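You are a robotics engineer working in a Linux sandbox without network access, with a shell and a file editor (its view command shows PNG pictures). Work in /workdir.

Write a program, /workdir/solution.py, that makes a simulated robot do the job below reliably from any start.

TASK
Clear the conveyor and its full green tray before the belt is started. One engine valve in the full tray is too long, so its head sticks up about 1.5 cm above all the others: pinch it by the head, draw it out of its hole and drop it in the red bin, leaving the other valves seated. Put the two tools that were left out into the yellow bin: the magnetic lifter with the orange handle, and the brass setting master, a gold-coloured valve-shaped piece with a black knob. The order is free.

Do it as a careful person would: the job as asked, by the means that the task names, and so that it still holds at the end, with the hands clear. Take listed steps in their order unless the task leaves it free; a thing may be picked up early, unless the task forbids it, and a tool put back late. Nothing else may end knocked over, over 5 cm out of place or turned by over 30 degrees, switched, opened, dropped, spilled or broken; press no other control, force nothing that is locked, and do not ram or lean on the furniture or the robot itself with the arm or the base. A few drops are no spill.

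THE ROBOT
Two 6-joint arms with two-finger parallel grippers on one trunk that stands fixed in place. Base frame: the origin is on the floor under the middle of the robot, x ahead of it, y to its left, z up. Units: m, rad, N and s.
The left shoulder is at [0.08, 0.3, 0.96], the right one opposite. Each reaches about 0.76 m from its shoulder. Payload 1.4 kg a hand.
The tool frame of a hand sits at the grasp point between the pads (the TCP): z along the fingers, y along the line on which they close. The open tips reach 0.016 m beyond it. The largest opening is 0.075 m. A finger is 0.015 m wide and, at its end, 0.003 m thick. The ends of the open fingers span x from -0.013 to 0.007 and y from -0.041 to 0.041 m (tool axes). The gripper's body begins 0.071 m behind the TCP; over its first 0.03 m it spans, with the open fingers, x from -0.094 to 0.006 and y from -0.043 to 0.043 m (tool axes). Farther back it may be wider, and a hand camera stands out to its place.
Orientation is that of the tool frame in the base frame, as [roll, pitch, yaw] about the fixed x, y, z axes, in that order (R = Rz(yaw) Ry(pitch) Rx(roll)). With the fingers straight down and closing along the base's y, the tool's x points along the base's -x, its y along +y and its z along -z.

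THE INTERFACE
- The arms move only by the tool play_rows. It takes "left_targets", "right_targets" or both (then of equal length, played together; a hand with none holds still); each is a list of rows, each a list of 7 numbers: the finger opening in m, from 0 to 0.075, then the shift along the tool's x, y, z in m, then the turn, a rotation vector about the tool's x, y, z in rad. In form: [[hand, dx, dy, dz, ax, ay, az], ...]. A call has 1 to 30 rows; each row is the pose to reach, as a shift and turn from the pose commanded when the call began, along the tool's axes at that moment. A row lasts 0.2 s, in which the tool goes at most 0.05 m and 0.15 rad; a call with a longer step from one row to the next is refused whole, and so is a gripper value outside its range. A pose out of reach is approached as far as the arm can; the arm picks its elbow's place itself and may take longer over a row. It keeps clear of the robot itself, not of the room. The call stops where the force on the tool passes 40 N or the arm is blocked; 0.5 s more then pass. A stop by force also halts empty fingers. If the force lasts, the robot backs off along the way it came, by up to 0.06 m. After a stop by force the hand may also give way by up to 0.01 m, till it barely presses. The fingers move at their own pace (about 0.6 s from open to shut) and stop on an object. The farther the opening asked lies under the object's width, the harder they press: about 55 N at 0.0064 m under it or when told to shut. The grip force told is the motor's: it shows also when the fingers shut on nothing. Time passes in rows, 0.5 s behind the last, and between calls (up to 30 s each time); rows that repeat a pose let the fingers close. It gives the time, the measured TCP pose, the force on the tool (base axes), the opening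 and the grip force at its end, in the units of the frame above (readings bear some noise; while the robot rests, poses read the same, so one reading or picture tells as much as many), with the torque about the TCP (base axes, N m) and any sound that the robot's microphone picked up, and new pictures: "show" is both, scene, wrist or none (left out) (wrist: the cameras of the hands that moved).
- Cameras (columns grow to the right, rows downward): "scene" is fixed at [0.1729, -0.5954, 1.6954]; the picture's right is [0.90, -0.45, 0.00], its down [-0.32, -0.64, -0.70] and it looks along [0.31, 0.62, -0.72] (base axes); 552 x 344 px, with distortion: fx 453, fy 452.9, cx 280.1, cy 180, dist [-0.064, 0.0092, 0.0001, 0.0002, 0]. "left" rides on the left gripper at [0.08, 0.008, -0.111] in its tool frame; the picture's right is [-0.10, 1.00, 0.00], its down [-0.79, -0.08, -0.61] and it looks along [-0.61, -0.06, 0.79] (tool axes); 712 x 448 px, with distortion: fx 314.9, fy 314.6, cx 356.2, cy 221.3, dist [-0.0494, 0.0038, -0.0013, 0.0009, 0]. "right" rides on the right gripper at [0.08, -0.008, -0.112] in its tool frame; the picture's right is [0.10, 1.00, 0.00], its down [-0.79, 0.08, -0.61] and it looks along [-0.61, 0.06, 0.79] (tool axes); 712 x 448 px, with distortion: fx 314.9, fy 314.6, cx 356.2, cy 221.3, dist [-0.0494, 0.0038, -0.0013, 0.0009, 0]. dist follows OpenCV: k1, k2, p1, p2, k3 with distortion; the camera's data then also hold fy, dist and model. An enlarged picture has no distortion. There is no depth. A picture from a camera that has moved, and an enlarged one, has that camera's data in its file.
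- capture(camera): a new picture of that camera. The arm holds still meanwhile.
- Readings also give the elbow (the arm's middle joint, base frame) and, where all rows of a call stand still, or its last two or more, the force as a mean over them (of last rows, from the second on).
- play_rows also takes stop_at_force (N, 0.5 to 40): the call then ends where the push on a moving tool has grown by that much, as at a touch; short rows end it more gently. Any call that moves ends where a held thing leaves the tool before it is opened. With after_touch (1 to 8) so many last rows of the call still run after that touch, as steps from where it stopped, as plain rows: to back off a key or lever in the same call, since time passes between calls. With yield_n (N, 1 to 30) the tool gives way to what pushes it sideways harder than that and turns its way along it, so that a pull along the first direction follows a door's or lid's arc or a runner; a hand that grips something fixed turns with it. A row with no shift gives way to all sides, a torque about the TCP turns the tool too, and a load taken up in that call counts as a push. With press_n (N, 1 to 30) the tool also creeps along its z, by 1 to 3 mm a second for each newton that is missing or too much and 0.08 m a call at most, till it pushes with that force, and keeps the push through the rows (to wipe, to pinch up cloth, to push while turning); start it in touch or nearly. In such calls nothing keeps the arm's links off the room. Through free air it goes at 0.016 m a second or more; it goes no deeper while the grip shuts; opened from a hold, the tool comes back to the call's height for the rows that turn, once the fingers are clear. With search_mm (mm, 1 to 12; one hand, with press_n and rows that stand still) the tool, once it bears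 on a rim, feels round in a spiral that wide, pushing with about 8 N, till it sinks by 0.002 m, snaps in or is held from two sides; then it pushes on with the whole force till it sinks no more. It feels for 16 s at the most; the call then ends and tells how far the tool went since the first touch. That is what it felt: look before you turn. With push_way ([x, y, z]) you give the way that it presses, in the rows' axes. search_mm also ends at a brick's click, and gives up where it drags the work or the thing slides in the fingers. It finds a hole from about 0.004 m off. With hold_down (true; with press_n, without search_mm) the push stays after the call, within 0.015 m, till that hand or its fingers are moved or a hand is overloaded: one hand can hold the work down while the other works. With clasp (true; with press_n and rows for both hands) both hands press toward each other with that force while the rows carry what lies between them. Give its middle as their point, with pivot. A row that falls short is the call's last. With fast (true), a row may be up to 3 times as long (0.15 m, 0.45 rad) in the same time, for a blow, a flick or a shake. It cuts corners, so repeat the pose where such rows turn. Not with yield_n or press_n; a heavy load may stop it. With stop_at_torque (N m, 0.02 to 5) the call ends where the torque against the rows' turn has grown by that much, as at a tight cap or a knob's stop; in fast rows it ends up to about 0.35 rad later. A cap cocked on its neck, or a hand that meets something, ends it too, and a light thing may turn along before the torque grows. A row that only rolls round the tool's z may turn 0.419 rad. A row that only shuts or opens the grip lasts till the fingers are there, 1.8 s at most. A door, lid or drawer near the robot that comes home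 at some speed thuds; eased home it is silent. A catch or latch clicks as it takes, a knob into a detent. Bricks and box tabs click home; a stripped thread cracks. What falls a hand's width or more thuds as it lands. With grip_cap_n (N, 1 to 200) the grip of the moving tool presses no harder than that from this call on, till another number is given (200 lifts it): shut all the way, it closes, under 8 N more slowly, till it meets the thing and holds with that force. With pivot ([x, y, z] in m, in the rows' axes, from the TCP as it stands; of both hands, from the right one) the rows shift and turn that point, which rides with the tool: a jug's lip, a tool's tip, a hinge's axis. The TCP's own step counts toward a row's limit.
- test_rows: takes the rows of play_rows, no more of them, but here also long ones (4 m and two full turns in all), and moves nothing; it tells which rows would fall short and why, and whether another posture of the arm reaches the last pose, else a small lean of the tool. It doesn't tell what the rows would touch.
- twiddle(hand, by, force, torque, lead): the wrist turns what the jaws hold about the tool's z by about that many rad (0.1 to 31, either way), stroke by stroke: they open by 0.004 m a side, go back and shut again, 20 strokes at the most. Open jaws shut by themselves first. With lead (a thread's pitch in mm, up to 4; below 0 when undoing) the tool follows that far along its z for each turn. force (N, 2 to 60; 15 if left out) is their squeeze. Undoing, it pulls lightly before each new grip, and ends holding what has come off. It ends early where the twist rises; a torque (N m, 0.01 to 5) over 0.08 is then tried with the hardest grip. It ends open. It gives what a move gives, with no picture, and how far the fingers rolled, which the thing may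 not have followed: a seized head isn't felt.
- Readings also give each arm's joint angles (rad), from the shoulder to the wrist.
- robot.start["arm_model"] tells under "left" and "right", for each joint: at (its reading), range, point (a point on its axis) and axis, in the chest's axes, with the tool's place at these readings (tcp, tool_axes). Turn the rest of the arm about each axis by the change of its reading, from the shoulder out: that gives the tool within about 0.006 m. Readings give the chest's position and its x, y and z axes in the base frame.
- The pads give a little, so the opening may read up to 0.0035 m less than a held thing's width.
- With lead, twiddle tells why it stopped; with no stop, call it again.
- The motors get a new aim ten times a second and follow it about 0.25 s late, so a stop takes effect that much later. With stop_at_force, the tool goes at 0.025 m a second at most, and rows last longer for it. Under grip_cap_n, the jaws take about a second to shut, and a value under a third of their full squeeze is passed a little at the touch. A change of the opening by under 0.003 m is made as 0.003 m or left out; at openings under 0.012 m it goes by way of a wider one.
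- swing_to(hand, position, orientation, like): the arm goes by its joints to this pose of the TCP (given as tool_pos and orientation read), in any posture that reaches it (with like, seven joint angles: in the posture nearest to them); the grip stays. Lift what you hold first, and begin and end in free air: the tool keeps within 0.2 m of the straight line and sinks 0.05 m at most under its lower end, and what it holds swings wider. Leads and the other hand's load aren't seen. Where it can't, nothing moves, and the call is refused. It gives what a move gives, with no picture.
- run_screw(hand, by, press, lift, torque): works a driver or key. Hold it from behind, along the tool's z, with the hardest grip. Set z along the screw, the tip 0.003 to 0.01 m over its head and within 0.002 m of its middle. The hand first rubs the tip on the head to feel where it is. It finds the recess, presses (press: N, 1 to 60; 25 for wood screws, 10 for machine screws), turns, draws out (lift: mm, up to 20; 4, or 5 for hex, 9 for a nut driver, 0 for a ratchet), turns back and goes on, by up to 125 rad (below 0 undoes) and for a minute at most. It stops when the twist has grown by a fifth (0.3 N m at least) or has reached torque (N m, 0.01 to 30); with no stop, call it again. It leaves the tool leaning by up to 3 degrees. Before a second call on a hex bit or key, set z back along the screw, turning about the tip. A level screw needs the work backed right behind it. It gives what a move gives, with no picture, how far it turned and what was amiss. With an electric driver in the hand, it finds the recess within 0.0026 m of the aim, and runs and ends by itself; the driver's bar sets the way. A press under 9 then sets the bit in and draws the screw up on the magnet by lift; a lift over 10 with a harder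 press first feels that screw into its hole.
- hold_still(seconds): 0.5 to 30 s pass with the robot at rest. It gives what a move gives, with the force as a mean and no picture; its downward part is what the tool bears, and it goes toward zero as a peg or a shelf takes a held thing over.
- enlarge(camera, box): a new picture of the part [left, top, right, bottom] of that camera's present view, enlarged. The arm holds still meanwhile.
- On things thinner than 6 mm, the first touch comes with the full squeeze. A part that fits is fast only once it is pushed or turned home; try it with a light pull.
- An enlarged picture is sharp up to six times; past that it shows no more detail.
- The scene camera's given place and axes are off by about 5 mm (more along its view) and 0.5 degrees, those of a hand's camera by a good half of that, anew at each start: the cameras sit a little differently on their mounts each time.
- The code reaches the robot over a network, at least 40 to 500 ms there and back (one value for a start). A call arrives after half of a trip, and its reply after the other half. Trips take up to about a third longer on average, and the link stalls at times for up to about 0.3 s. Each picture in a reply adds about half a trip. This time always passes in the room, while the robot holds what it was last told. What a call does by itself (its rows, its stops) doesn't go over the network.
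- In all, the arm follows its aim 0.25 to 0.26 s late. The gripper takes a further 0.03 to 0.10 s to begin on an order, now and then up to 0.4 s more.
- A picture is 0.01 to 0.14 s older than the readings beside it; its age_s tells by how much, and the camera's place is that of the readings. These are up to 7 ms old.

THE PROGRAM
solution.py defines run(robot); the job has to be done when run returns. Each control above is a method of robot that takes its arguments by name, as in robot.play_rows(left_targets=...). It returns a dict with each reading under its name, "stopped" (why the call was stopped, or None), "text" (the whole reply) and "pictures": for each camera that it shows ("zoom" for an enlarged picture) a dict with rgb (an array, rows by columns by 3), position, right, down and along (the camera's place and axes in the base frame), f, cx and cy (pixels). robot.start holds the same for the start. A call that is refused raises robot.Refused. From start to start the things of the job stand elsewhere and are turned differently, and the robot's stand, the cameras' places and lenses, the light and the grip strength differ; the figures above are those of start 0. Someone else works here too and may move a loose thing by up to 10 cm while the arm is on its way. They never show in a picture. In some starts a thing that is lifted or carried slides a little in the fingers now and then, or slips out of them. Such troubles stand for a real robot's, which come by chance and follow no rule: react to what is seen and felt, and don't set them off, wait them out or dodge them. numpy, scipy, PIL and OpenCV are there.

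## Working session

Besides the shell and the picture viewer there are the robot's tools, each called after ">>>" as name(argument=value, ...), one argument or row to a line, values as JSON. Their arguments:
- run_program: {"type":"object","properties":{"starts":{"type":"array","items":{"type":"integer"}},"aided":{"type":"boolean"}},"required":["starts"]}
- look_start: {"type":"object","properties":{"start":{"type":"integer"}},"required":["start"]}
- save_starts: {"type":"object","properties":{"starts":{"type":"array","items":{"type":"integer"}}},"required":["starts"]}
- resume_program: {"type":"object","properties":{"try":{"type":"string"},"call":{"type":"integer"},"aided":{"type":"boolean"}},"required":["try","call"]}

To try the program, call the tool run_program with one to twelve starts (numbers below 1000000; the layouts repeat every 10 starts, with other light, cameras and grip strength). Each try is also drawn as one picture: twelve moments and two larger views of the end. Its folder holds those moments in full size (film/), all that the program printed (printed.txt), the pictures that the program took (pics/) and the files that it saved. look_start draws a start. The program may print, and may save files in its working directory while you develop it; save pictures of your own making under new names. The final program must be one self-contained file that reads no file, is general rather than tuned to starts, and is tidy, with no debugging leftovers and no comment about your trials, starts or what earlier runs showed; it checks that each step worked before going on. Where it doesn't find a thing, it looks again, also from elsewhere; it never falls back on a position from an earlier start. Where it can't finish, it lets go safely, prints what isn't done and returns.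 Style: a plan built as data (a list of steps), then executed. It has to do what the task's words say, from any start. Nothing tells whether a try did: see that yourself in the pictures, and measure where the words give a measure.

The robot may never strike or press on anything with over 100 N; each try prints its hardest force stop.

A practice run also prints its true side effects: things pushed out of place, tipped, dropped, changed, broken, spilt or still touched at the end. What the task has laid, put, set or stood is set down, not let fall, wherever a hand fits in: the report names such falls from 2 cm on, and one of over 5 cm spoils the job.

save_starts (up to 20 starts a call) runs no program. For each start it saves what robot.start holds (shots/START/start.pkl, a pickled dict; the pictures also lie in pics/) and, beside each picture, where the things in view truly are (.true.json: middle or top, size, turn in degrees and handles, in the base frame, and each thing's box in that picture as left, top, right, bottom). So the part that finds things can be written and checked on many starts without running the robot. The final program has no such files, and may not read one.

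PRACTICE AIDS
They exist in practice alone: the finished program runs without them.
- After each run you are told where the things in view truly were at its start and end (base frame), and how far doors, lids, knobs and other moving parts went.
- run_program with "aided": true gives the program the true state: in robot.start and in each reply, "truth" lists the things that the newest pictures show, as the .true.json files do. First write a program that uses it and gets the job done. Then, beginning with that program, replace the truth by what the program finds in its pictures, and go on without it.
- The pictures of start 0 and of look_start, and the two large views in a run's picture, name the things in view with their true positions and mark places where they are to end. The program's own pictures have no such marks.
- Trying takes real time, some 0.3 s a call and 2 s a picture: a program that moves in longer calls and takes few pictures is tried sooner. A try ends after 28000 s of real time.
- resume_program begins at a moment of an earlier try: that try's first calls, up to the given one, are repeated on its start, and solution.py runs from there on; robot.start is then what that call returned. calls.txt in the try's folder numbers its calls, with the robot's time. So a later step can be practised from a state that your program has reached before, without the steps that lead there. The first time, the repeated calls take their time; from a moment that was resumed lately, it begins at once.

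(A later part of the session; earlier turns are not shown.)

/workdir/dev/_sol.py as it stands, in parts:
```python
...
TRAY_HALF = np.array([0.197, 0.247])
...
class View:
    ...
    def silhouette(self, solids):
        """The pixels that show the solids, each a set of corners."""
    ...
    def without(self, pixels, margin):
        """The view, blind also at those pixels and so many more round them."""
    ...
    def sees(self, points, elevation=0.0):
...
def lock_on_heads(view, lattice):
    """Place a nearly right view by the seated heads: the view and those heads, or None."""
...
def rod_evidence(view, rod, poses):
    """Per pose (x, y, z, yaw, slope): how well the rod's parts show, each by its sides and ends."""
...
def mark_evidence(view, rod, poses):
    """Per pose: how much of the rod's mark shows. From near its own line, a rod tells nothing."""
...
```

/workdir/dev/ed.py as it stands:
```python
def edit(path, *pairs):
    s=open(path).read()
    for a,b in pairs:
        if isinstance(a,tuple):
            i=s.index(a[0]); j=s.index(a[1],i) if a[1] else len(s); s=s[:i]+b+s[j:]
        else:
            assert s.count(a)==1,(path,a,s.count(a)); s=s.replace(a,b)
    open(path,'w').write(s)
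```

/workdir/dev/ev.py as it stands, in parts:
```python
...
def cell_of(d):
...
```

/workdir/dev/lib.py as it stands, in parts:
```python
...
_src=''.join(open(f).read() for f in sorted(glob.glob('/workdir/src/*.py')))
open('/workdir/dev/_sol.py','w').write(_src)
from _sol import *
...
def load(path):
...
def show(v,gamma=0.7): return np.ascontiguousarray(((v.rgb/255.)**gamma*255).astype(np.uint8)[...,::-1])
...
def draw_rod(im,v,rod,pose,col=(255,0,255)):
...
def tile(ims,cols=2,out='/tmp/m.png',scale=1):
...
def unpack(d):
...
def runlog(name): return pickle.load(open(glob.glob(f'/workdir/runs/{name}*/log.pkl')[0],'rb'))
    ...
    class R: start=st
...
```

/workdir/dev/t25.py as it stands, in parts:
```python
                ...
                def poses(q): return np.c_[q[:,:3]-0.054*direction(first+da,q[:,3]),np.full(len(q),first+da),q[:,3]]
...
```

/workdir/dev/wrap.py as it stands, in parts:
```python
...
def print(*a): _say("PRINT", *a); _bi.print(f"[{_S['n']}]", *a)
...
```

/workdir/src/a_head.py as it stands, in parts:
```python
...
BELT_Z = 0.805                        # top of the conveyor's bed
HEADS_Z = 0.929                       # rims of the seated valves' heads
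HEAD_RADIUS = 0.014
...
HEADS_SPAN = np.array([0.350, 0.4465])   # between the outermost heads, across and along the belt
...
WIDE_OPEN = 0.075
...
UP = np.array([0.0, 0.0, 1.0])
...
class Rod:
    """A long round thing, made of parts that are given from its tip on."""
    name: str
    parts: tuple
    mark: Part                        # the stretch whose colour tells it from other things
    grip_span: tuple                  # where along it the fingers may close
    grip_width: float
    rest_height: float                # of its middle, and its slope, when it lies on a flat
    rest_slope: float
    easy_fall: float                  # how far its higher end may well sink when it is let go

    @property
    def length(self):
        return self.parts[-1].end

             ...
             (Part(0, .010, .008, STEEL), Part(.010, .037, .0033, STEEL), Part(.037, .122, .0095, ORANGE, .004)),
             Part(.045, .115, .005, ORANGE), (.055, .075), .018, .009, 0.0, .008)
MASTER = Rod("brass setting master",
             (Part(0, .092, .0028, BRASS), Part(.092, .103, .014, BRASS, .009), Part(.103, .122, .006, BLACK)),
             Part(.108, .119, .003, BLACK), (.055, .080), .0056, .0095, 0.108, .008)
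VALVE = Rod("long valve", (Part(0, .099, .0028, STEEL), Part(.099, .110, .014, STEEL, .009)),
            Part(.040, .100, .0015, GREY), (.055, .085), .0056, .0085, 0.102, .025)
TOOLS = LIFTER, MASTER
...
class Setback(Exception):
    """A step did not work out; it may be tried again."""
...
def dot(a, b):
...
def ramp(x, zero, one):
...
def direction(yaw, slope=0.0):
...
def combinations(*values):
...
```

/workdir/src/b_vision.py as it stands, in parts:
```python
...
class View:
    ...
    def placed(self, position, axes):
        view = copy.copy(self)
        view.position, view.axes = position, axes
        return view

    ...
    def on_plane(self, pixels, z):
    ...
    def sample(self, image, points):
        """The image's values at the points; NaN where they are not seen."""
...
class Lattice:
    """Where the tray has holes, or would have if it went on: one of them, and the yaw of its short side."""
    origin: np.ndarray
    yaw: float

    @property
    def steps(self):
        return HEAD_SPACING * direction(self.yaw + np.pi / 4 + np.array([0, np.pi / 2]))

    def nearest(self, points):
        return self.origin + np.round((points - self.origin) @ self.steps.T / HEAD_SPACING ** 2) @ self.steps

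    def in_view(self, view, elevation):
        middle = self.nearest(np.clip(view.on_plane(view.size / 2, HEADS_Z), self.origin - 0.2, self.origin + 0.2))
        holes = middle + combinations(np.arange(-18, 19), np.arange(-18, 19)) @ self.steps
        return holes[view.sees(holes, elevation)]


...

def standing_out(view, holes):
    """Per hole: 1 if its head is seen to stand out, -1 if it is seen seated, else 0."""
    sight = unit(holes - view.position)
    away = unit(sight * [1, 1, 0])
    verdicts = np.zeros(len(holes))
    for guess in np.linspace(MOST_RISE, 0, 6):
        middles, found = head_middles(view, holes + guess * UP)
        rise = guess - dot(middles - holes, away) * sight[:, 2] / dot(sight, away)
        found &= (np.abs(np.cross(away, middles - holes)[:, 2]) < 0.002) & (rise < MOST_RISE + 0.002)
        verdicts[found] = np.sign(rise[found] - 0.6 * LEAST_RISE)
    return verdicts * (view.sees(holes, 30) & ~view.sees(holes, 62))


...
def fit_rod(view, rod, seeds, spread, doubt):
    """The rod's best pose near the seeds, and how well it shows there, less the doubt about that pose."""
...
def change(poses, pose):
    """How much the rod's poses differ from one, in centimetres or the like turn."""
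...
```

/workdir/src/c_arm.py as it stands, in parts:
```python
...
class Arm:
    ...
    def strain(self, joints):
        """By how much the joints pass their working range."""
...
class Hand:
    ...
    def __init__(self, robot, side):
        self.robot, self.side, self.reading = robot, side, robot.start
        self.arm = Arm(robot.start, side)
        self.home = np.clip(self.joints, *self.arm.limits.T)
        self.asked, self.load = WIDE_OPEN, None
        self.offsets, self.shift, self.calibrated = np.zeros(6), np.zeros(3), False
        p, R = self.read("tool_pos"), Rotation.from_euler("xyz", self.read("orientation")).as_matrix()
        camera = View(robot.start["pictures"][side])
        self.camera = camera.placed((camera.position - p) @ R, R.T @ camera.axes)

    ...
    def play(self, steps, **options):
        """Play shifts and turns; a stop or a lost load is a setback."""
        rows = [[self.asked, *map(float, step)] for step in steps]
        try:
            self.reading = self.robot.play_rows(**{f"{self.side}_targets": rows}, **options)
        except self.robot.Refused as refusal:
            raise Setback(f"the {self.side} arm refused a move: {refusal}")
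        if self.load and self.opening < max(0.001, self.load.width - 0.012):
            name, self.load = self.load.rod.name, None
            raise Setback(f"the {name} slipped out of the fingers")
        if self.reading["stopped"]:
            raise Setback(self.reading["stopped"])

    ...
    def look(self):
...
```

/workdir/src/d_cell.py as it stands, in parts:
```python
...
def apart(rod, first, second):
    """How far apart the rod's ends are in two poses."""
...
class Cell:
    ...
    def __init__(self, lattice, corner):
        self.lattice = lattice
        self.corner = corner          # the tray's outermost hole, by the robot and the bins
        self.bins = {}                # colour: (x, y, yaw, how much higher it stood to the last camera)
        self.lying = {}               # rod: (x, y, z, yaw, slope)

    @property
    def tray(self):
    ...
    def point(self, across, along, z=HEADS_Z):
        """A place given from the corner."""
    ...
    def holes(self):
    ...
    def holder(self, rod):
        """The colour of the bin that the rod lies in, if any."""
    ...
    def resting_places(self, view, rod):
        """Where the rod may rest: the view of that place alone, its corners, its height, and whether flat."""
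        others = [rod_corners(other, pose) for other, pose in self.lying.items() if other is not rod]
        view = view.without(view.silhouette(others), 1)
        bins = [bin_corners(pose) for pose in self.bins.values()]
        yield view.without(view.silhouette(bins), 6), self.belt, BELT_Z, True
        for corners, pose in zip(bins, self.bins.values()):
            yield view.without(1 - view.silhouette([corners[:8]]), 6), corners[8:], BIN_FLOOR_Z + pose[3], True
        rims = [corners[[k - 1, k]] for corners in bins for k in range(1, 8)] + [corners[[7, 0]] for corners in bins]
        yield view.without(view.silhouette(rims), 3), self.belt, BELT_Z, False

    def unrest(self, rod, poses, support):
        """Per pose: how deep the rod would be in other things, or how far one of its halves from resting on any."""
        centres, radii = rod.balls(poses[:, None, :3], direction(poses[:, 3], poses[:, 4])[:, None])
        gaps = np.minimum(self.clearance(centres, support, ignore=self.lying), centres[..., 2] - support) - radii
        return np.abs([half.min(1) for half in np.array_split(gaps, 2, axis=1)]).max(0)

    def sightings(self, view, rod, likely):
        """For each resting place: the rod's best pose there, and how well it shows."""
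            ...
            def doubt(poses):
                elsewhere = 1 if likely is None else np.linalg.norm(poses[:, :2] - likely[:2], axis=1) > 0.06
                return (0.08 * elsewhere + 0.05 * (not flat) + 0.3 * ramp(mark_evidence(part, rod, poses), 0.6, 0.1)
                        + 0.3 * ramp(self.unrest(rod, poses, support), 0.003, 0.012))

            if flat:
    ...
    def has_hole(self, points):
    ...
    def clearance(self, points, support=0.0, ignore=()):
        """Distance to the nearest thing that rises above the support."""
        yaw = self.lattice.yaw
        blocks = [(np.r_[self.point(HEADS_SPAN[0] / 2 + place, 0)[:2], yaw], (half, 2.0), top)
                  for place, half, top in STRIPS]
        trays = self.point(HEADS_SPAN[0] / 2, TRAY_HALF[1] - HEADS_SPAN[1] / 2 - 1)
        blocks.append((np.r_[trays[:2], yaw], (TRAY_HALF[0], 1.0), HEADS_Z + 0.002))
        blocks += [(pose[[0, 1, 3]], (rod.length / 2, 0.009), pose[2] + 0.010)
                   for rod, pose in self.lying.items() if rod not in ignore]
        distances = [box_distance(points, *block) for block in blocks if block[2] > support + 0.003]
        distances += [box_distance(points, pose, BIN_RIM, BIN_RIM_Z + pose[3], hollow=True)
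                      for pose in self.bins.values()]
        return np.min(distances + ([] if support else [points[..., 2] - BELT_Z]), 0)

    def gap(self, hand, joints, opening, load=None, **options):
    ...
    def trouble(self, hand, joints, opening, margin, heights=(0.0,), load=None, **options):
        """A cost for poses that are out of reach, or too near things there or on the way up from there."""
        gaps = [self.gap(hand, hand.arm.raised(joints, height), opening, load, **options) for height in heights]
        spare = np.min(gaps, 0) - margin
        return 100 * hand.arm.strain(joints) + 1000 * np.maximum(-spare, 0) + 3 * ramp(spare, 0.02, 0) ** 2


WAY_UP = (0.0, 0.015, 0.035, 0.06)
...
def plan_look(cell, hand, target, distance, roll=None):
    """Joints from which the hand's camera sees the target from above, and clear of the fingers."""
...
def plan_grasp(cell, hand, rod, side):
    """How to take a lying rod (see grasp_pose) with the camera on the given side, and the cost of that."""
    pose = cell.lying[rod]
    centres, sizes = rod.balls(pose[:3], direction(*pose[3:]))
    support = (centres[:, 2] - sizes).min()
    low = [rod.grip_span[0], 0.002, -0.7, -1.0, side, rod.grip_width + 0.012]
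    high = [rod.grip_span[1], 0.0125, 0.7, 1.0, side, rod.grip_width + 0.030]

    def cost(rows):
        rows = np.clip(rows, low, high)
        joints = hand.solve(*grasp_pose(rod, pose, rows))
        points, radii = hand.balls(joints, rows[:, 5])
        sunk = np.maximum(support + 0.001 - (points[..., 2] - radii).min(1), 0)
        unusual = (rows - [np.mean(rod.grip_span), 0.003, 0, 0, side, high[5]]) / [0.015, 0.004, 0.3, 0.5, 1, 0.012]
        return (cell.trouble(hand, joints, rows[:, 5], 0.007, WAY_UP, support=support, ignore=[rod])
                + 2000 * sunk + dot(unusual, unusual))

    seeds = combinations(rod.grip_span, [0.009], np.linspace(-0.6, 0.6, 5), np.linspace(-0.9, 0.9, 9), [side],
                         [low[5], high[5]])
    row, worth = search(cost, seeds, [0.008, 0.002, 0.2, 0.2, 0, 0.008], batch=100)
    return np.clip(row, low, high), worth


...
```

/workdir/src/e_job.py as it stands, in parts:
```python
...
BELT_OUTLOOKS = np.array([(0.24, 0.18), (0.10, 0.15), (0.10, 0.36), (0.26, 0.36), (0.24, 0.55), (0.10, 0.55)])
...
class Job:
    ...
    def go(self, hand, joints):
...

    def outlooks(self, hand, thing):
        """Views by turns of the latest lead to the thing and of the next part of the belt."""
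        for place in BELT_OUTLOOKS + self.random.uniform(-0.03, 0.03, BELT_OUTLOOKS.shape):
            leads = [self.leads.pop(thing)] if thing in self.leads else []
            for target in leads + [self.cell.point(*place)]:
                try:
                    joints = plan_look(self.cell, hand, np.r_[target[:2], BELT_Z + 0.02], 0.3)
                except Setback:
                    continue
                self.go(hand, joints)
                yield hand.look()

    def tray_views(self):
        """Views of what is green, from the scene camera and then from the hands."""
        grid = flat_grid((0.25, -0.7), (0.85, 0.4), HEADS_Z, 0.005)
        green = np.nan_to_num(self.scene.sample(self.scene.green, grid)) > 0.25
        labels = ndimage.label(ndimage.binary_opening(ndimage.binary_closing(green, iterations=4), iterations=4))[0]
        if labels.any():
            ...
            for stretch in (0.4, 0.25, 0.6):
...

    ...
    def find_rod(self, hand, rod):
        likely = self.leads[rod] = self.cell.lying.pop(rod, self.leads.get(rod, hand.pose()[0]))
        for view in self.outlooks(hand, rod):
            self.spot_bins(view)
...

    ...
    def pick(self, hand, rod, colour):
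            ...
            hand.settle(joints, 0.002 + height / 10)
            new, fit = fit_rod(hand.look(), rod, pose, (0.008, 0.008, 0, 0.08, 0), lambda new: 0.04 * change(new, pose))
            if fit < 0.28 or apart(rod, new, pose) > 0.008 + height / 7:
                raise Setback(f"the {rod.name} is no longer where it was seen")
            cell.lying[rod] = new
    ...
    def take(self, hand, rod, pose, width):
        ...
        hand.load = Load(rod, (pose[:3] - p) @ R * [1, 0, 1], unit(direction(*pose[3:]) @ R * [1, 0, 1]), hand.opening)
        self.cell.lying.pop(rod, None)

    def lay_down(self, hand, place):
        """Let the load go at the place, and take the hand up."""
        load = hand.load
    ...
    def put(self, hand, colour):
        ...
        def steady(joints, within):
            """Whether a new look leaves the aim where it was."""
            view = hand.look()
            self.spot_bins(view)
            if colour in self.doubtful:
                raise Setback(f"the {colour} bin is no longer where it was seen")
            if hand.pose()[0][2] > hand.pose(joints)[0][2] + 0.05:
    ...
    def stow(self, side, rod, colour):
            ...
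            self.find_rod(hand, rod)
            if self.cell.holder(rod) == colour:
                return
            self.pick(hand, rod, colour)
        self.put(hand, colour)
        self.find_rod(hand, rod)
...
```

View /tmp/m.png

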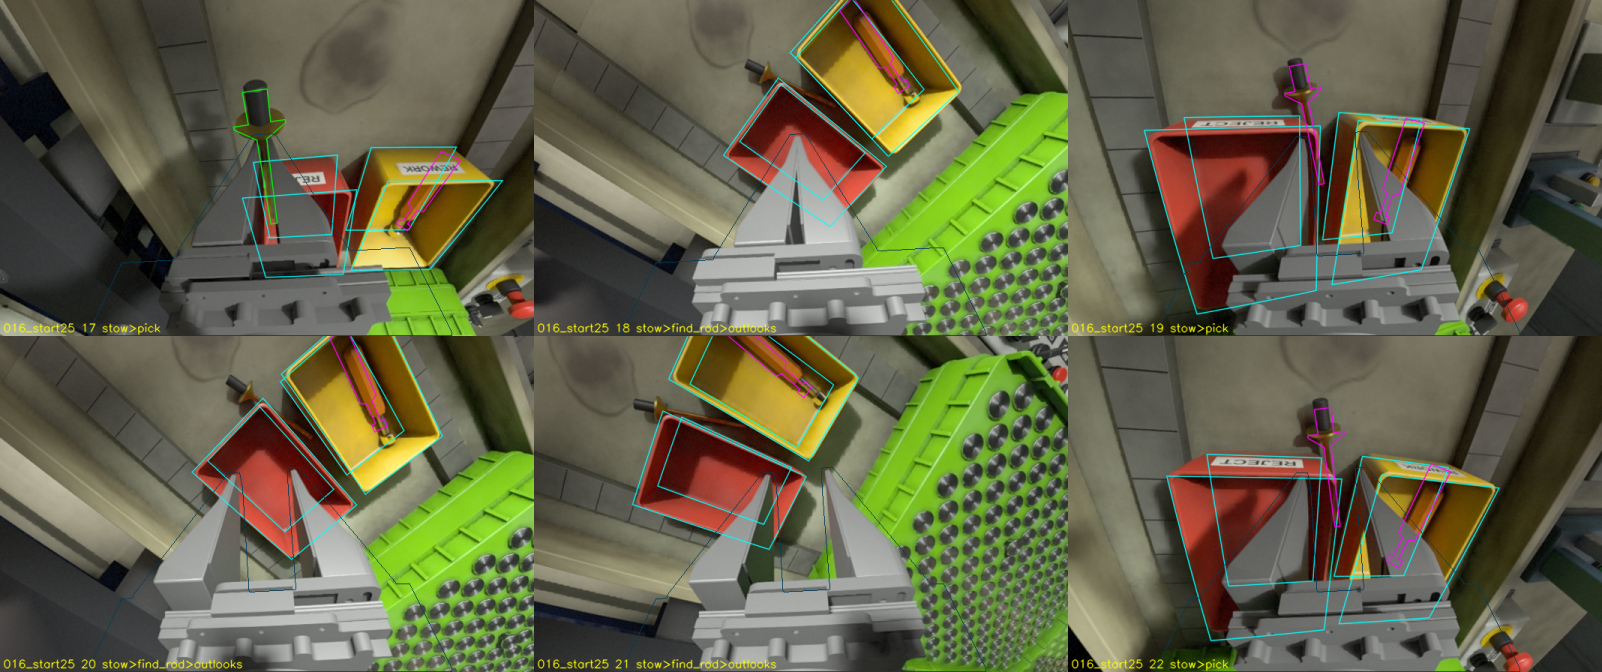

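```bash
cd /workdir/dev; cat > /tmp/e7.py <<'EOF'
import sys; sys.path.insert(0,'/workdir/dev')
from ed import edit
edit('/workdir/src/a_head.py',
('''    grip_span: tuple                  # where along it the fingers may close
''','''    grip_span: tuple                  # where along it the fingers may close: from, best, to
'''),
('(.055, .075), .018,','(.052, .065, .108), .018,'),
('(.055, .080), .0056,','(.030, .068, .080), .0056,'),
('(.055, .085), .0056,','(.030, .070, .085), .0056,'))
edit('/workdir/src/c_arm.py',
('''        self.asked, self.load = WIDE_OPEN, None
''','''        self.asked, self.load = WIDE_OPEN, None
        self.lost = {}                # rod: where it slipped out of the fingers
'''),
('''            name, self.load = self.load.rod.name, None
            raise Setback(f"the {name} slipped out of the fingers")
''','''            rod, self.load = self.load.rod, None
            self.lost[rod] = self.pose()[0]
            raise Setback(f"the {rod.name} slipped out of the fingers")
'''))
edit('/workdir/src/d_cell.py',
('''        self.lying = {}               # rod: (x, y, z, yaw, slope)
''','''        self.lying = {}               # rod: (x, y, z, yaw, slope)
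        self.mirages = []             # (rod, pose) sightings that a closer look did not bear out
'''),
('''        yield view.without(view.silhouette(rims), 3), self.belt, BELT_Z, False
''','''        yield view.without(view.silhouette(rims), 3), self.belt, BELT_Z, False
        locked = rod is VALVE and lock_on_heads(view, self.lattice)
        if locked:
            corners = np.array([self.point(*place) for place in combinations([0, 1], [0, -1]) * HEADS_SPAN])
            ring = np.vstack([HEAD_RADIUS * direction(np.arange(16) * np.pi / 8) - depth * UP for depth in (0, 0.003)])
            gaps = view.silhouette([corners]) > locked[0].silhouette(self.holes[:, None] + ring)
            yield view.without(np.uint8(~gaps), 0), corners, HEADS_Z, True
'''),
('''                return (0.08 * elsewhere + 0.05 * (not flat) + 0.3 * ramp(mark_evidence(part, rod, poses), 0.6, 0.1)
                        + 0.3 * ramp(self.unrest(rod, poses, support), 0.003, 0.012))
''','''                refuted = sum(np.linalg.norm(poses[:, :2] - pose[:2], axis=1) < 0.035
                              for other, pose in self.mirages if other is rod)
                return (0.08 * elsewhere + 0.1 * refuted + 0.05 * (not flat)
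                        + 0.3 * ramp(mark_evidence(part, rod, poses), 0.6, 0.1)
                        + 0.3 * ramp(self.unrest(rod, poses, support), 0.003, 0.012))
'''),
('if block[2] > support + 0.003]','if block[2] > support + 0.004]'),
('''        spare = np.min(gaps, 0) - margin
        return 100 * hand.arm.strain(joints) + 1000 * np.maximum(-spare, 0) + 3 * ramp(spare, 0.02, 0) ** 2
''','''        gap = np.min(gaps, 0)
        return (100 * hand.arm.strain(joints) + 3 * ramp(gap, margin + 0.02, margin) ** 2
                + 1000 * np.maximum(margin - gap, 0) + 20 * ramp(gap, 0.004, 0.002))
'''),
('''    high = [rod.grip_span[1], 0.0125''','''    high = [rod.grip_span[2], 0.0125'''),
('''[np.mean(rod.grip_span), 0.003, 0, 0, side, high[5]]''','''[rod.grip_span[1], 0.003, 0, 0, side, high[5]]'''),
('''        return (cell.trouble(hand, joints, rows[:, 5], 0.007, WAY_UP, support=support, ignore=[rod])
                + 2000 * sunk + dot(unusual, unusual))
''','''        shut = cell.gap(hand, joints, rod.grip_width, support=support, ignore=[rod])
        return (cell.trouble(hand, joints, rows[:, 5], 0.007, WAY_UP, support=support, ignore=[rod])
                + 20 * ramp(shut, 0.004, 0.002) + 2000 * sunk + dot(unusual, unusual))
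'''))
edit('/workdir/src/e_job.py',
(('    def outlooks(self, hand, thing):','    def tray_views'),'''    def outlooks(self, hand, thing):
        """Views round the first lead to the thing and then all over the belt; before each, of the latest lead."""
        places = [self.cell.point(*place + self.random.uniform(-0.03, 0.03, 2)) for place in BELT_OUTLOOKS]
        if thing in self.leads:
            places[:0] = self.leads[thing][:3] + 0.06 * direction(self.random.uniform(0, 7) + np.arange(3) * 2.1)
        for place in places:
            for target in [self.leads.pop(thing), place] if thing in self.leads else [place]:
                height = HEADS_Z if self.cell.has_hole(target) else BELT_Z + 0.02
                try:
                    joints = plan_look(self.cell, hand, np.r_[target[:2], height], 0.3)
                except Setback:
                    continue
                self.go(hand, joints)
                yield hand.look()

'''),
('''        likely = self.leads[rod] = self.cell.lying.pop(rod, self.leads.get(rod, hand.pose()[0]))
''','''        likely = self.leads[rod] = self.cell.lying.pop(rod, hand.lost.get(rod, self.leads.get(rod, hand.pose()[0])))
'''),
('''            if fit < 0.28 or apart(rod, new, pose) > 0.008 + height / 7:
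''','''            if fit < 0.28:
                cell.mirages.append((rod, cell.lying.pop(rod)))
            if fit < 0.28 or apart(rod, new, pose) > 0.008 + height / 7:
'''),
('''        self.cell.lying.pop(rod, None)

    def lay_down''','''        self.cell.lying.pop(rod, None)
        hand.lost.pop(rod, None)

    def lay_down'''),
('''            if self.cell.holder(rod) == colour:
                return
            self.pick(hand, rod, colour)
''','''            fell = rod in TOOLS and rod in hand.lost      # a tool is to be set down, wherever it landed
            if self.cell.holder(rod) == colour and not fell:
                return
            self.pick(hand, rod, colour)
'''))
EOF
python3 /tmp/e7.py; cat > t34.py <<'EOF'
from lib import *
from ev import cell_of
from multiprocessing import Pool
def work(a):
    run,k=a; d=runlog(run)['views'][k]; v=unpack(d['view']); cell=cell_of(d); t=d['truth']['long engine valve']; rod=VALVE
    off=np.r_[cell.tray[:2]-[0.547,-0.347+[0,0,.05,.1,.1,0,.05,.1,0,.05][int(run.split('start')[1])%10]],0]; c=np.array(t['centre'])+off
    P=list(cell.resting_places(v,rod))
    if len(P)<5: return f'{run} {k} no lock',None
    cell.resting_places=lambda *a:P[4:]
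    (p,f),=cell.sightings(v,rod,None); part=P[4][0]
    im=show(v); im[part.blind>0]//=2; draw_rod(im,v,rod,p)
    return f"{run} {k} {p} fit {f+.08:.2f} raw {rod_evidence(part,rod,p[None])[0]:.2f} full {rod_evidence(v,rod,p[None])[0]:.2f} mark {mark_evidence(part,rod,p[None])[0]:.2f} off {np.linalg.norm(p[:2]-c[:2])*1000:.0f} seen {v.sees(c[None],20)[0]}",im
if __name__=='__main__':
    J=[(r,k) for r in ('016_start29','016_start31') for k in (32,33,34,35,36,37,42,43)]+[('016_start30',k) for k in (53,54,55,58)]
    with Pool(2) as P: R=P.map(work,J)
    print('\n'.join(r[0] for r in R)); tile([R[i][1] for i in (1,2,8,9)],2)
EOF
RUNS=none python3 t34.py
```

```text
016_start29 32 [ 0.447 -0.144  0.938 -3.059  0.102] fit 0.29 raw 0.29 full 0.34 mark 0.62 off 191 seen True
016_start29 33 [ 0.595 -0.233  0.938  0.052  0.102] fit 0.22 raw 0.28 full 0.33 mark 0.50 off 20 seen True
016_start29 34 [ 0.519 -0.117  0.938 -0.053  0.102] fit 0.20 raw 0.20 full 0.17 mark 0.61 off 153 seen True
016_start29 35 [ 0.579 -0.373  0.938 -0.049  0.102] fit 0.10 raw 0.19 full 0.18 mark 0.44 off 143 seen False
016_start29 36 [ 0.606 -0.236  0.938  0.018  0.102] fit 0.20 raw 0.26 full 0.33 mark 0.50 off 9 seen True
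016_start29 37 [ 0.384 -0.163  0.938  0.805  0.102] fit 0.25 raw 0.25 full 0.19 mark 0.61 off 242 seen False
016_start29 42 [ 0.631 -0.232  0.938  0.019  0.102] fit 0.17 raw 0.26 full 0.32 mark 0.44 off 17 seen False
016_start29 43 [ 0.524 -0.117  0.938  0.189  0.102] fit 0.21 raw 0.22 full 0.24 mark 0.59 off 150 seen True
016_start31 32 [ 0.464 -0.172  0.938 -3.072  0.102] fit 0.28 raw 0.28 full 0.30 mark 0.62 off 72 seen True
016_start31 33 [ 0.529 -0.205  0.938  2.075  0.102] fit 0.25 raw 0.31 full 0.41 mark 0.50 off 5 seen True
016_start31 34 [ 0.547 -0.246  0.938  2.096  0.102] fit 0.24 raw 0.24 full 0.16 mark 0.62 off 43 seen True
016_start31 35 [ 0.616 -0.421  0.938 -0.085  0.102] fit 0.01 raw 0.18 full 0.14 mark 0.31 off 231 seen False
016_start31 36 [ 0.551 -0.398  0.938 -0.044  0.102] fit 0.09 raw 0.19 full 0.13 mark 0.43 off 191 seen False
016_start31 37 [ 0.414 -0.179  0.938  0.698  0.102] fit 0.26 raw 0.26 full 0.17 mark 0.82 off 116 seen True
016_start31 42 [ 0.53  -0.205  0.938  2.067  0.102] fit 0.26 raw 0.32 full 0.36 mark 0.50 off 5 seen True
016_start31 43 [ 0.547 -0.245  0.938  2.086  0.102] fit 0.24 raw 0.24 full 0.18 mark 0.62 off 42 seen True
016_start30 53 [ 0.478 -0.168  0.938 -3.059  0.102] fit 0.29 raw 0.29 full 0.29 mark 0.62 off 166 seen True
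016_start30 54 [ 0.41  -0.135  0.938 -0.827  0.102] fit 0.13 raw 0.19 full 0.09 mark 0.50 off 182 seen False
016_start30 55 [ 0.553 -0.14   0.938  0.182  0.102] fit 0.22 raw 0.22 full 0.16 mark 0.62 off 123 seen False
016_start30 58 [ 0.426 -0.169  0.938 -3.032  0.102] fit 0.27 raw 0.28 full 0.15 mark 0.59 off 196 seen True
```

View /tmp/m.png

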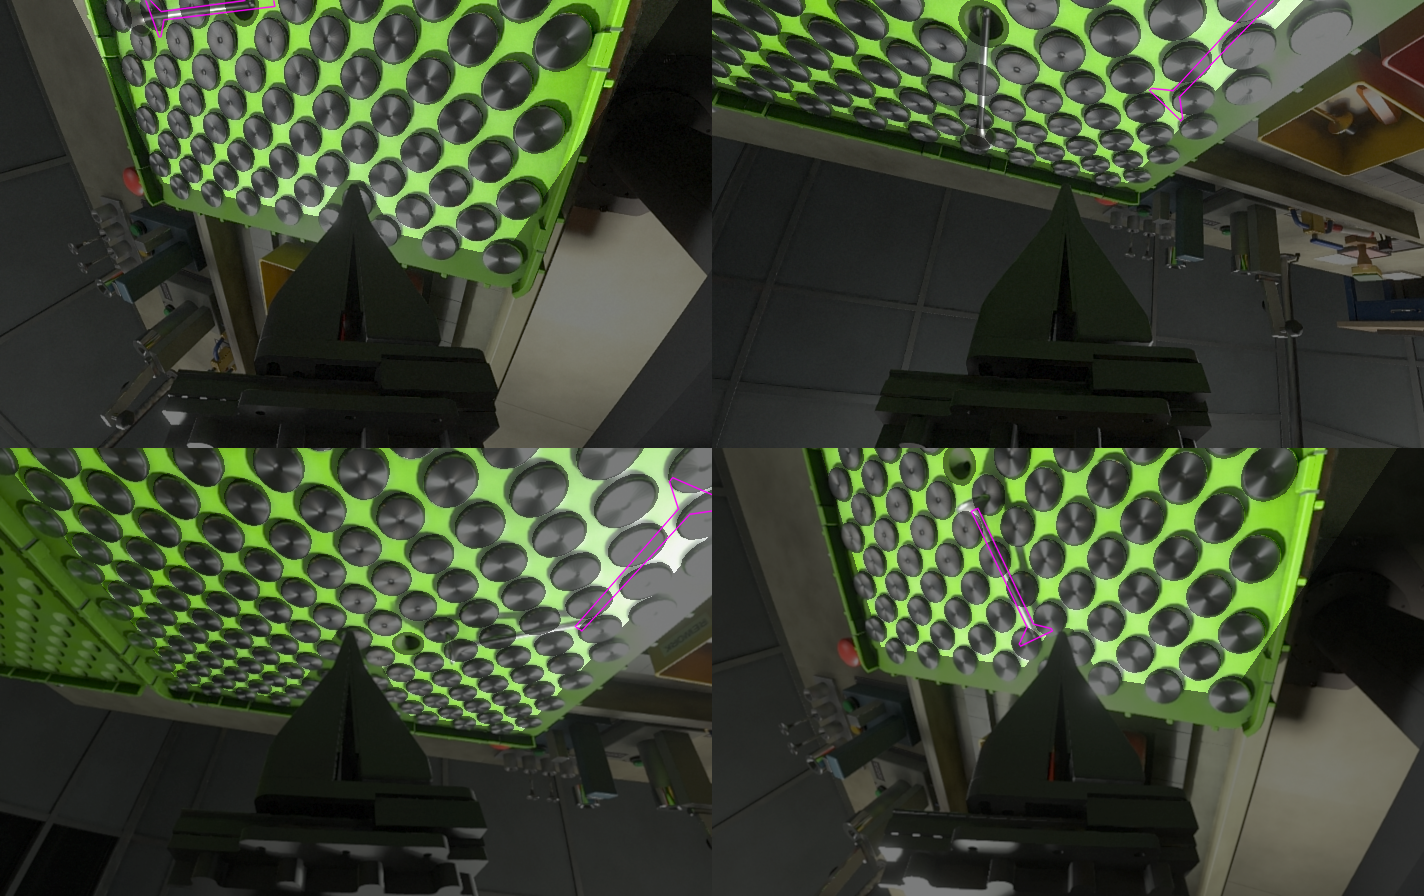

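```bash
cd /workdir/dev; cat > /tmp/e8.py <<'EOF'
import sys; sys.path.insert(0,'/workdir/dev')
from ed import edit
edit('/workdir/src/b_vision.py',
('''        view = copy.copy(self)
        view.blind = self.blind | cv2.dilate(pixels, np.ones((2 * margin + 1,) * 2))
''','''        view = copy.copy(self)
        view.blind = self.blind | cv2.dilate(pixels, np.ones((2 * margin + 1,) * 2))
'''),
('''def standing_out(view, holes):''','''def unpatterned(view, lattice):
    """A grey picture of what does not repeat from one hole of the tray to the next."""
    points = view.on_plane(np.dstack(np.meshgrid(*map(np.arange, view.size))), HEADS_Z)
    tone = np.sqrt(view.rgb + 4)
    hidden = np.where(view.blind[..., None] > 0, np.float32("nan"), tone)
    shifts = combinations([-1, 0, 1], [-1, 0, 1]) @ lattice.steps
    usual = np.ma.median(np.ma.masked_invalid([view.sample(hidden, points + shift) for shift in shifts]), 0)
    return (np.linalg.norm(tone - usual.filled(0), axis=-1, keepdims=True).repeat(3, -1) + 6) ** 2


def standing_out(view, holes):'''))
edit('/workdir/src/d_cell.py',
(('            ring = np.vstack([HEAD_RADIUS','    def unrest'),'''            view = view.without(1 - view.silhouette([corners]), 0)
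            view.rgb = unpatterned(locked[0], self.lattice)
            yield view, corners, HEADS_Z, True

'''))
EOF
python3 /tmp/e8.py; time RUNS=none python3 t34.py
```

```text
016_start29 32 [ 0.435 -0.287  0.938  1.669  0.102] fit 0.34 raw 0.34 full 0.22 mark 1.00 off 188 seen True
016_start29 33 [ 0.632 -0.232  0.938  0.068  0.102] fit 0.53 raw 0.53 full 0.44 mark 0.88 off 17 seen True
016_start29 34 [ 0.596 -0.236  0.938  0.049  0.102] fit 0.42 raw 0.42 full 0.36 mark 0.89 off 19 seen True
016_start29 35 [ 0.713 -0.431  0.938 -1.876  0.102] fit 0.45 raw 0.45 full 0.06 mark 1.00 off 219 seen False
016_start29 36 [ 0.617 -0.236  0.938  0.114  0.102] fit 0.51 raw 0.51 full 0.32 mark 0.96 off 2 seen True
016_start29 37 [ 0.365 -0.358  0.938 -1.67   0.102] fit 0.38 raw 0.38 full 0.20 mark 1.00 off 278 seen False
016_start29 42 [ 0.66  -0.232  0.938  0.025  0.102] fit 0.43 raw 0.43 full 0.23 mark 0.72 off 45 seen False
016_start29 43 [ 0.621 -0.236  0.938  0.04   0.102] fit 0.45 raw 0.45 full 0.30 mark 0.69 off 6 seen True
016_start31 32 [ 0.528 -0.209  0.938 -1.183  0.102] fit 0.67 raw 0.67 full 0.28 mark 1.00 off 2 seen True
016_start31 33 [ 0.543 -0.236  0.938  2.066  0.102] fit 0.49 raw 0.49 full 0.14 mark 1.00 off 32 seen True
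016_start31 34 [ 0.53  -0.209  0.938 -1.202  0.102] fit 0.62 raw 0.62 full 0.46 mark 1.00 off 4 seen True
016_start31 35 [ 0.706 -0.483  0.938  1.61   0.102] fit 0.42 raw 0.42 full 0.06 mark 1.00 off 328 seen False
016_start31 36 [ 0.683 -0.413  0.938  1.737  0.102] fit 0.35 raw 0.35 full 0.16 mark 1.00 off 258 seen False
016_start31 37 [ 0.523 -0.208  0.938 -1.224  0.102] fit 0.78 raw 0.78 full 0.23 mark 1.00 off 3 seen True
016_start31 42 [ 0.529 -0.205  0.938 -1.213  0.102] fit 0.70 raw 0.70 full 0.48 mark 1.00 off 4 seen True
016_start31 43 [ 0.53  -0.209  0.938 -1.216  0.102] fit 0.58 raw 0.58 full 0.46 mark 1.00 off 4 seen True
016_start30 53 [ 0.422 -0.285  0.938  1.756  0.102] fit 0.34 raw 0.34 full 0.25 mark 1.00 off 296 seen True
016_start30 54 [ 0.718 -0.215  0.938  1.877  0.102] fit 0.37 raw 0.37 full 0.06 mark 1.00 off 260 seen False
016_start30 55 [ 0.701 -0.321  0.938  1.761  0.102] fit 0.37 raw 0.37 full 0.23 mark 1.00 off 340 seen False
016_start30 58 [ 0.371 -0.204  0.938  1.676  0.102] fit 0.33 raw 0.33 full 0.12 mark 1.00 off 258 seen True
real	1m10.511s
user	1m8.807s
sys	0m52.362s
```

View /tmp/m.png

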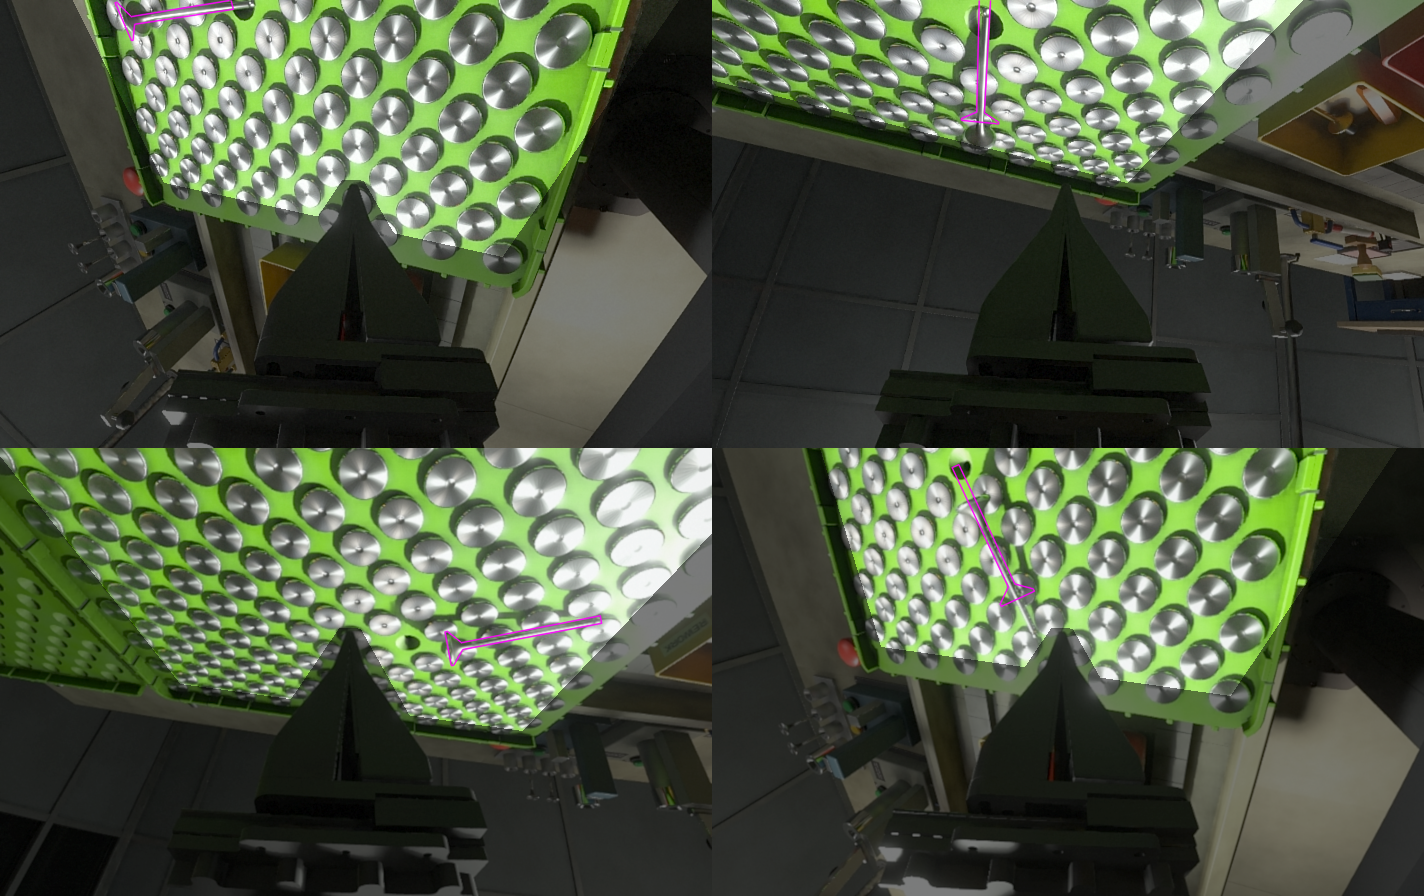

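```bash
cd /workdir/dev; cat > /tmp/e9.py <<'EOF'
import sys; sys.path.insert(0,'/workdir/dev')
from ed import edit
edit('/workdir/src/b_vision.py',
(('def unpatterned(view, lattice):','def standing_out'),'''def unpatterned(view, lattice):
    """A grey picture of what does not repeat from one hole of the tray to the next."""
    points = view.on_plane(np.dstack(np.meshgrid(*map(np.arange, view.size))), HEADS_Z)
    differences = np.sort([np.linalg.norm(view.sample(view.tone, points + shift) - view.tone, axis=-1)
                           for shift in combinations([-1, 0, 1], [-1, 0, 1]) @ lattice.steps], 0)
    return np.dstack([(np.nan_to_num(np.fmax.reduce(differences[:4])) + 6) ** 2] * 3)


'''))
edit('/workdir/src/d_cell.py',
(('        locked = rod is VALVE and lock_on_heads','    def unrest'),'''        top = rod is VALVE and self.tray_top(view)
        if top:
            yield top, self.tray_corners, HEADS_Z - 0.002, False

    def tray_top(self, view):
        """The view of the tray's top alone and without its pattern, or None."""
        locked = lock_on_heads(view, self.lattice)
        if locked:
            sight = view.on_plane(np.dstack(np.meshgrid(*map(np.arange, view.size))), HEADS_Z)
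            view = view.without(np.uint8(~self.has_hole(sight)), 0)
            view.rgb = unpatterned(view.placed(locked[0].position, locked[0].axes), self.lattice)
            return view

'''),
('''    @property
    def holes(self):''','''    @property
    def tray_corners(self):
        return np.array([self.point(*place) for place in combinations([0, 1], [0, -1]) * HEADS_SPAN])

    @property
    def holes(self):'''),
('(TRAY_HALF[0], 1.0), HEADS_Z + 0.002))','(TRAY_HALF[0], 1.0), HEADS_Z + 0.001))'),
('''    support = (centres[:, 2] - sizes).min()
''','''    support = max((centres[:, 2] - sizes).min(), HEADS_Z * cell.has_hole(pose))
'''))
edit('/workdir/src/e_job.py',
('''            new, fit = fit_rod(hand.look(), rod, pose, (0.008, 0.008, 0, 0.08, 0), lambda new: 0.04 * change(new, pose))
''','''            view = hand.look()
            view = cell.has_hole(pose) and cell.tray_top(view) or view
            new, fit = fit_rod(view, rod, pose, (0.008, 0.008, 0, 0.08, 0), lambda new: 0.04 * change(new, pose))
'''))
EOF
python3 /tmp/e9.py; sed -i 's/im=show(v); im\[part.blind>0\]\/\/=2/im=show(part); im[part.blind>0]\/\/=2/' t34.py; time RUNS=none python3 t34.py
```

```text
016_start29 32 [ 0.444 -0.096  0.936 -0.956  0.157] fit 0.31 raw 0.36 full 0.29 mark 1.00 off 220 seen True
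016_start29 33 [ 0.609 -0.234  0.936  0.049  0.09 ] fit 0.51 raw 0.56 full 0.26 mark 1.00 off 6 seen True
016_start29 34 [ 0.692 -0.274  0.938  2.172  0.124] fit 0.36 raw 0.41 full 0.18 mark 0.81 off 86 seen True
016_start29 35 [ 0.697 -0.407  0.937 -1.908  0.12 ] fit 0.28 raw 0.33 full 0.16 mark 1.00 off 190 seen False
016_start29 36 [ 0.621 -0.235  0.937  0.124  0.082] fit 0.48 raw 0.53 full 0.30 mark 0.87 off 6 seen True
016_start29 37 [ 0.393 -0.097  0.938 -0.998  0.109] fit 0.38 raw 0.43 full 0.32 mark 1.00 off 262 seen False
016_start29 42 [ 0.582 -0.231  0.937 -0.09   0.099] fit 0.34 raw 0.39 full 0.23 mark 1.00 off 33 seen False
016_start29 43 [ 0.527 -0.185  0.937 -1.071  0.115] fit 0.35 raw 0.40 full 0.19 mark 0.88 off 101 seen True
016_start31 32 [ 0.528 -0.214  0.938  2.319  0.126] fit 0.49 raw 0.54 full 0.27 mark 1.00 off 6 seen True
016_start31 33 [ 0.529 -0.206  0.937 -1.216  0.104] fit 0.59 raw 0.64 full 0.45 mark 1.00 off 4 seen True
016_start31 34 [ 0.529 -0.209  0.937 -1.24   0.133] fit 0.57 raw 0.62 full 0.40 mark 1.00 off 3 seen True
016_start31 35 [ 0.697 -0.45   0.937  1.821  0.095] fit 0.32 raw 0.37 full 0.13 mark 1.00 off 296 seen False
016_start31 36 [ 0.652 -0.521  0.936 -0.85   0.115] fit 0.33 raw 0.38 full 0.19 mark 0.72 off 337 seen False
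016_start31 37 [ 0.522 -0.208  0.938 -1.233  0.115] fit 0.64 raw 0.69 full 0.23 mark 1.00 off 4 seen True
016_start31 42 [ 0.546 -0.237  0.934  2.066  0.132] fit 0.44 raw 0.49 full 0.15 mark 1.00 off 34 seen True
016_start31 43 [ 0.529 -0.21   0.938 -1.24   0.108] fit 0.52 raw 0.57 full 0.29 mark 1.00 off 3 seen True
016_start30 53 [ 0.564 -0.125  0.936 -3.104  0.165] fit 0.35 raw 0.40 full 0.23 mark 0.70 off 109 seen True
016_start30 54 [ 0.426 -0.12   0.936 -2.794  0.106] fit 0.27 raw 0.32 full 0.16 mark 1.00 off 160 seen False
016_start30 55 [ 0.671 -0.379  0.937 -0.847  0.101] fit 0.34 raw 0.39 full 0.14 mark 0.65 off 382 seen False
016_start30 58 [ 0.487 -0.147  0.937 -3.12   0.141] fit 0.32 raw 0.37 full 0.19 mark 0.69 off 144 seen True
real	0m58.941s
user	1m28.734s
sys	0m15.024s
```

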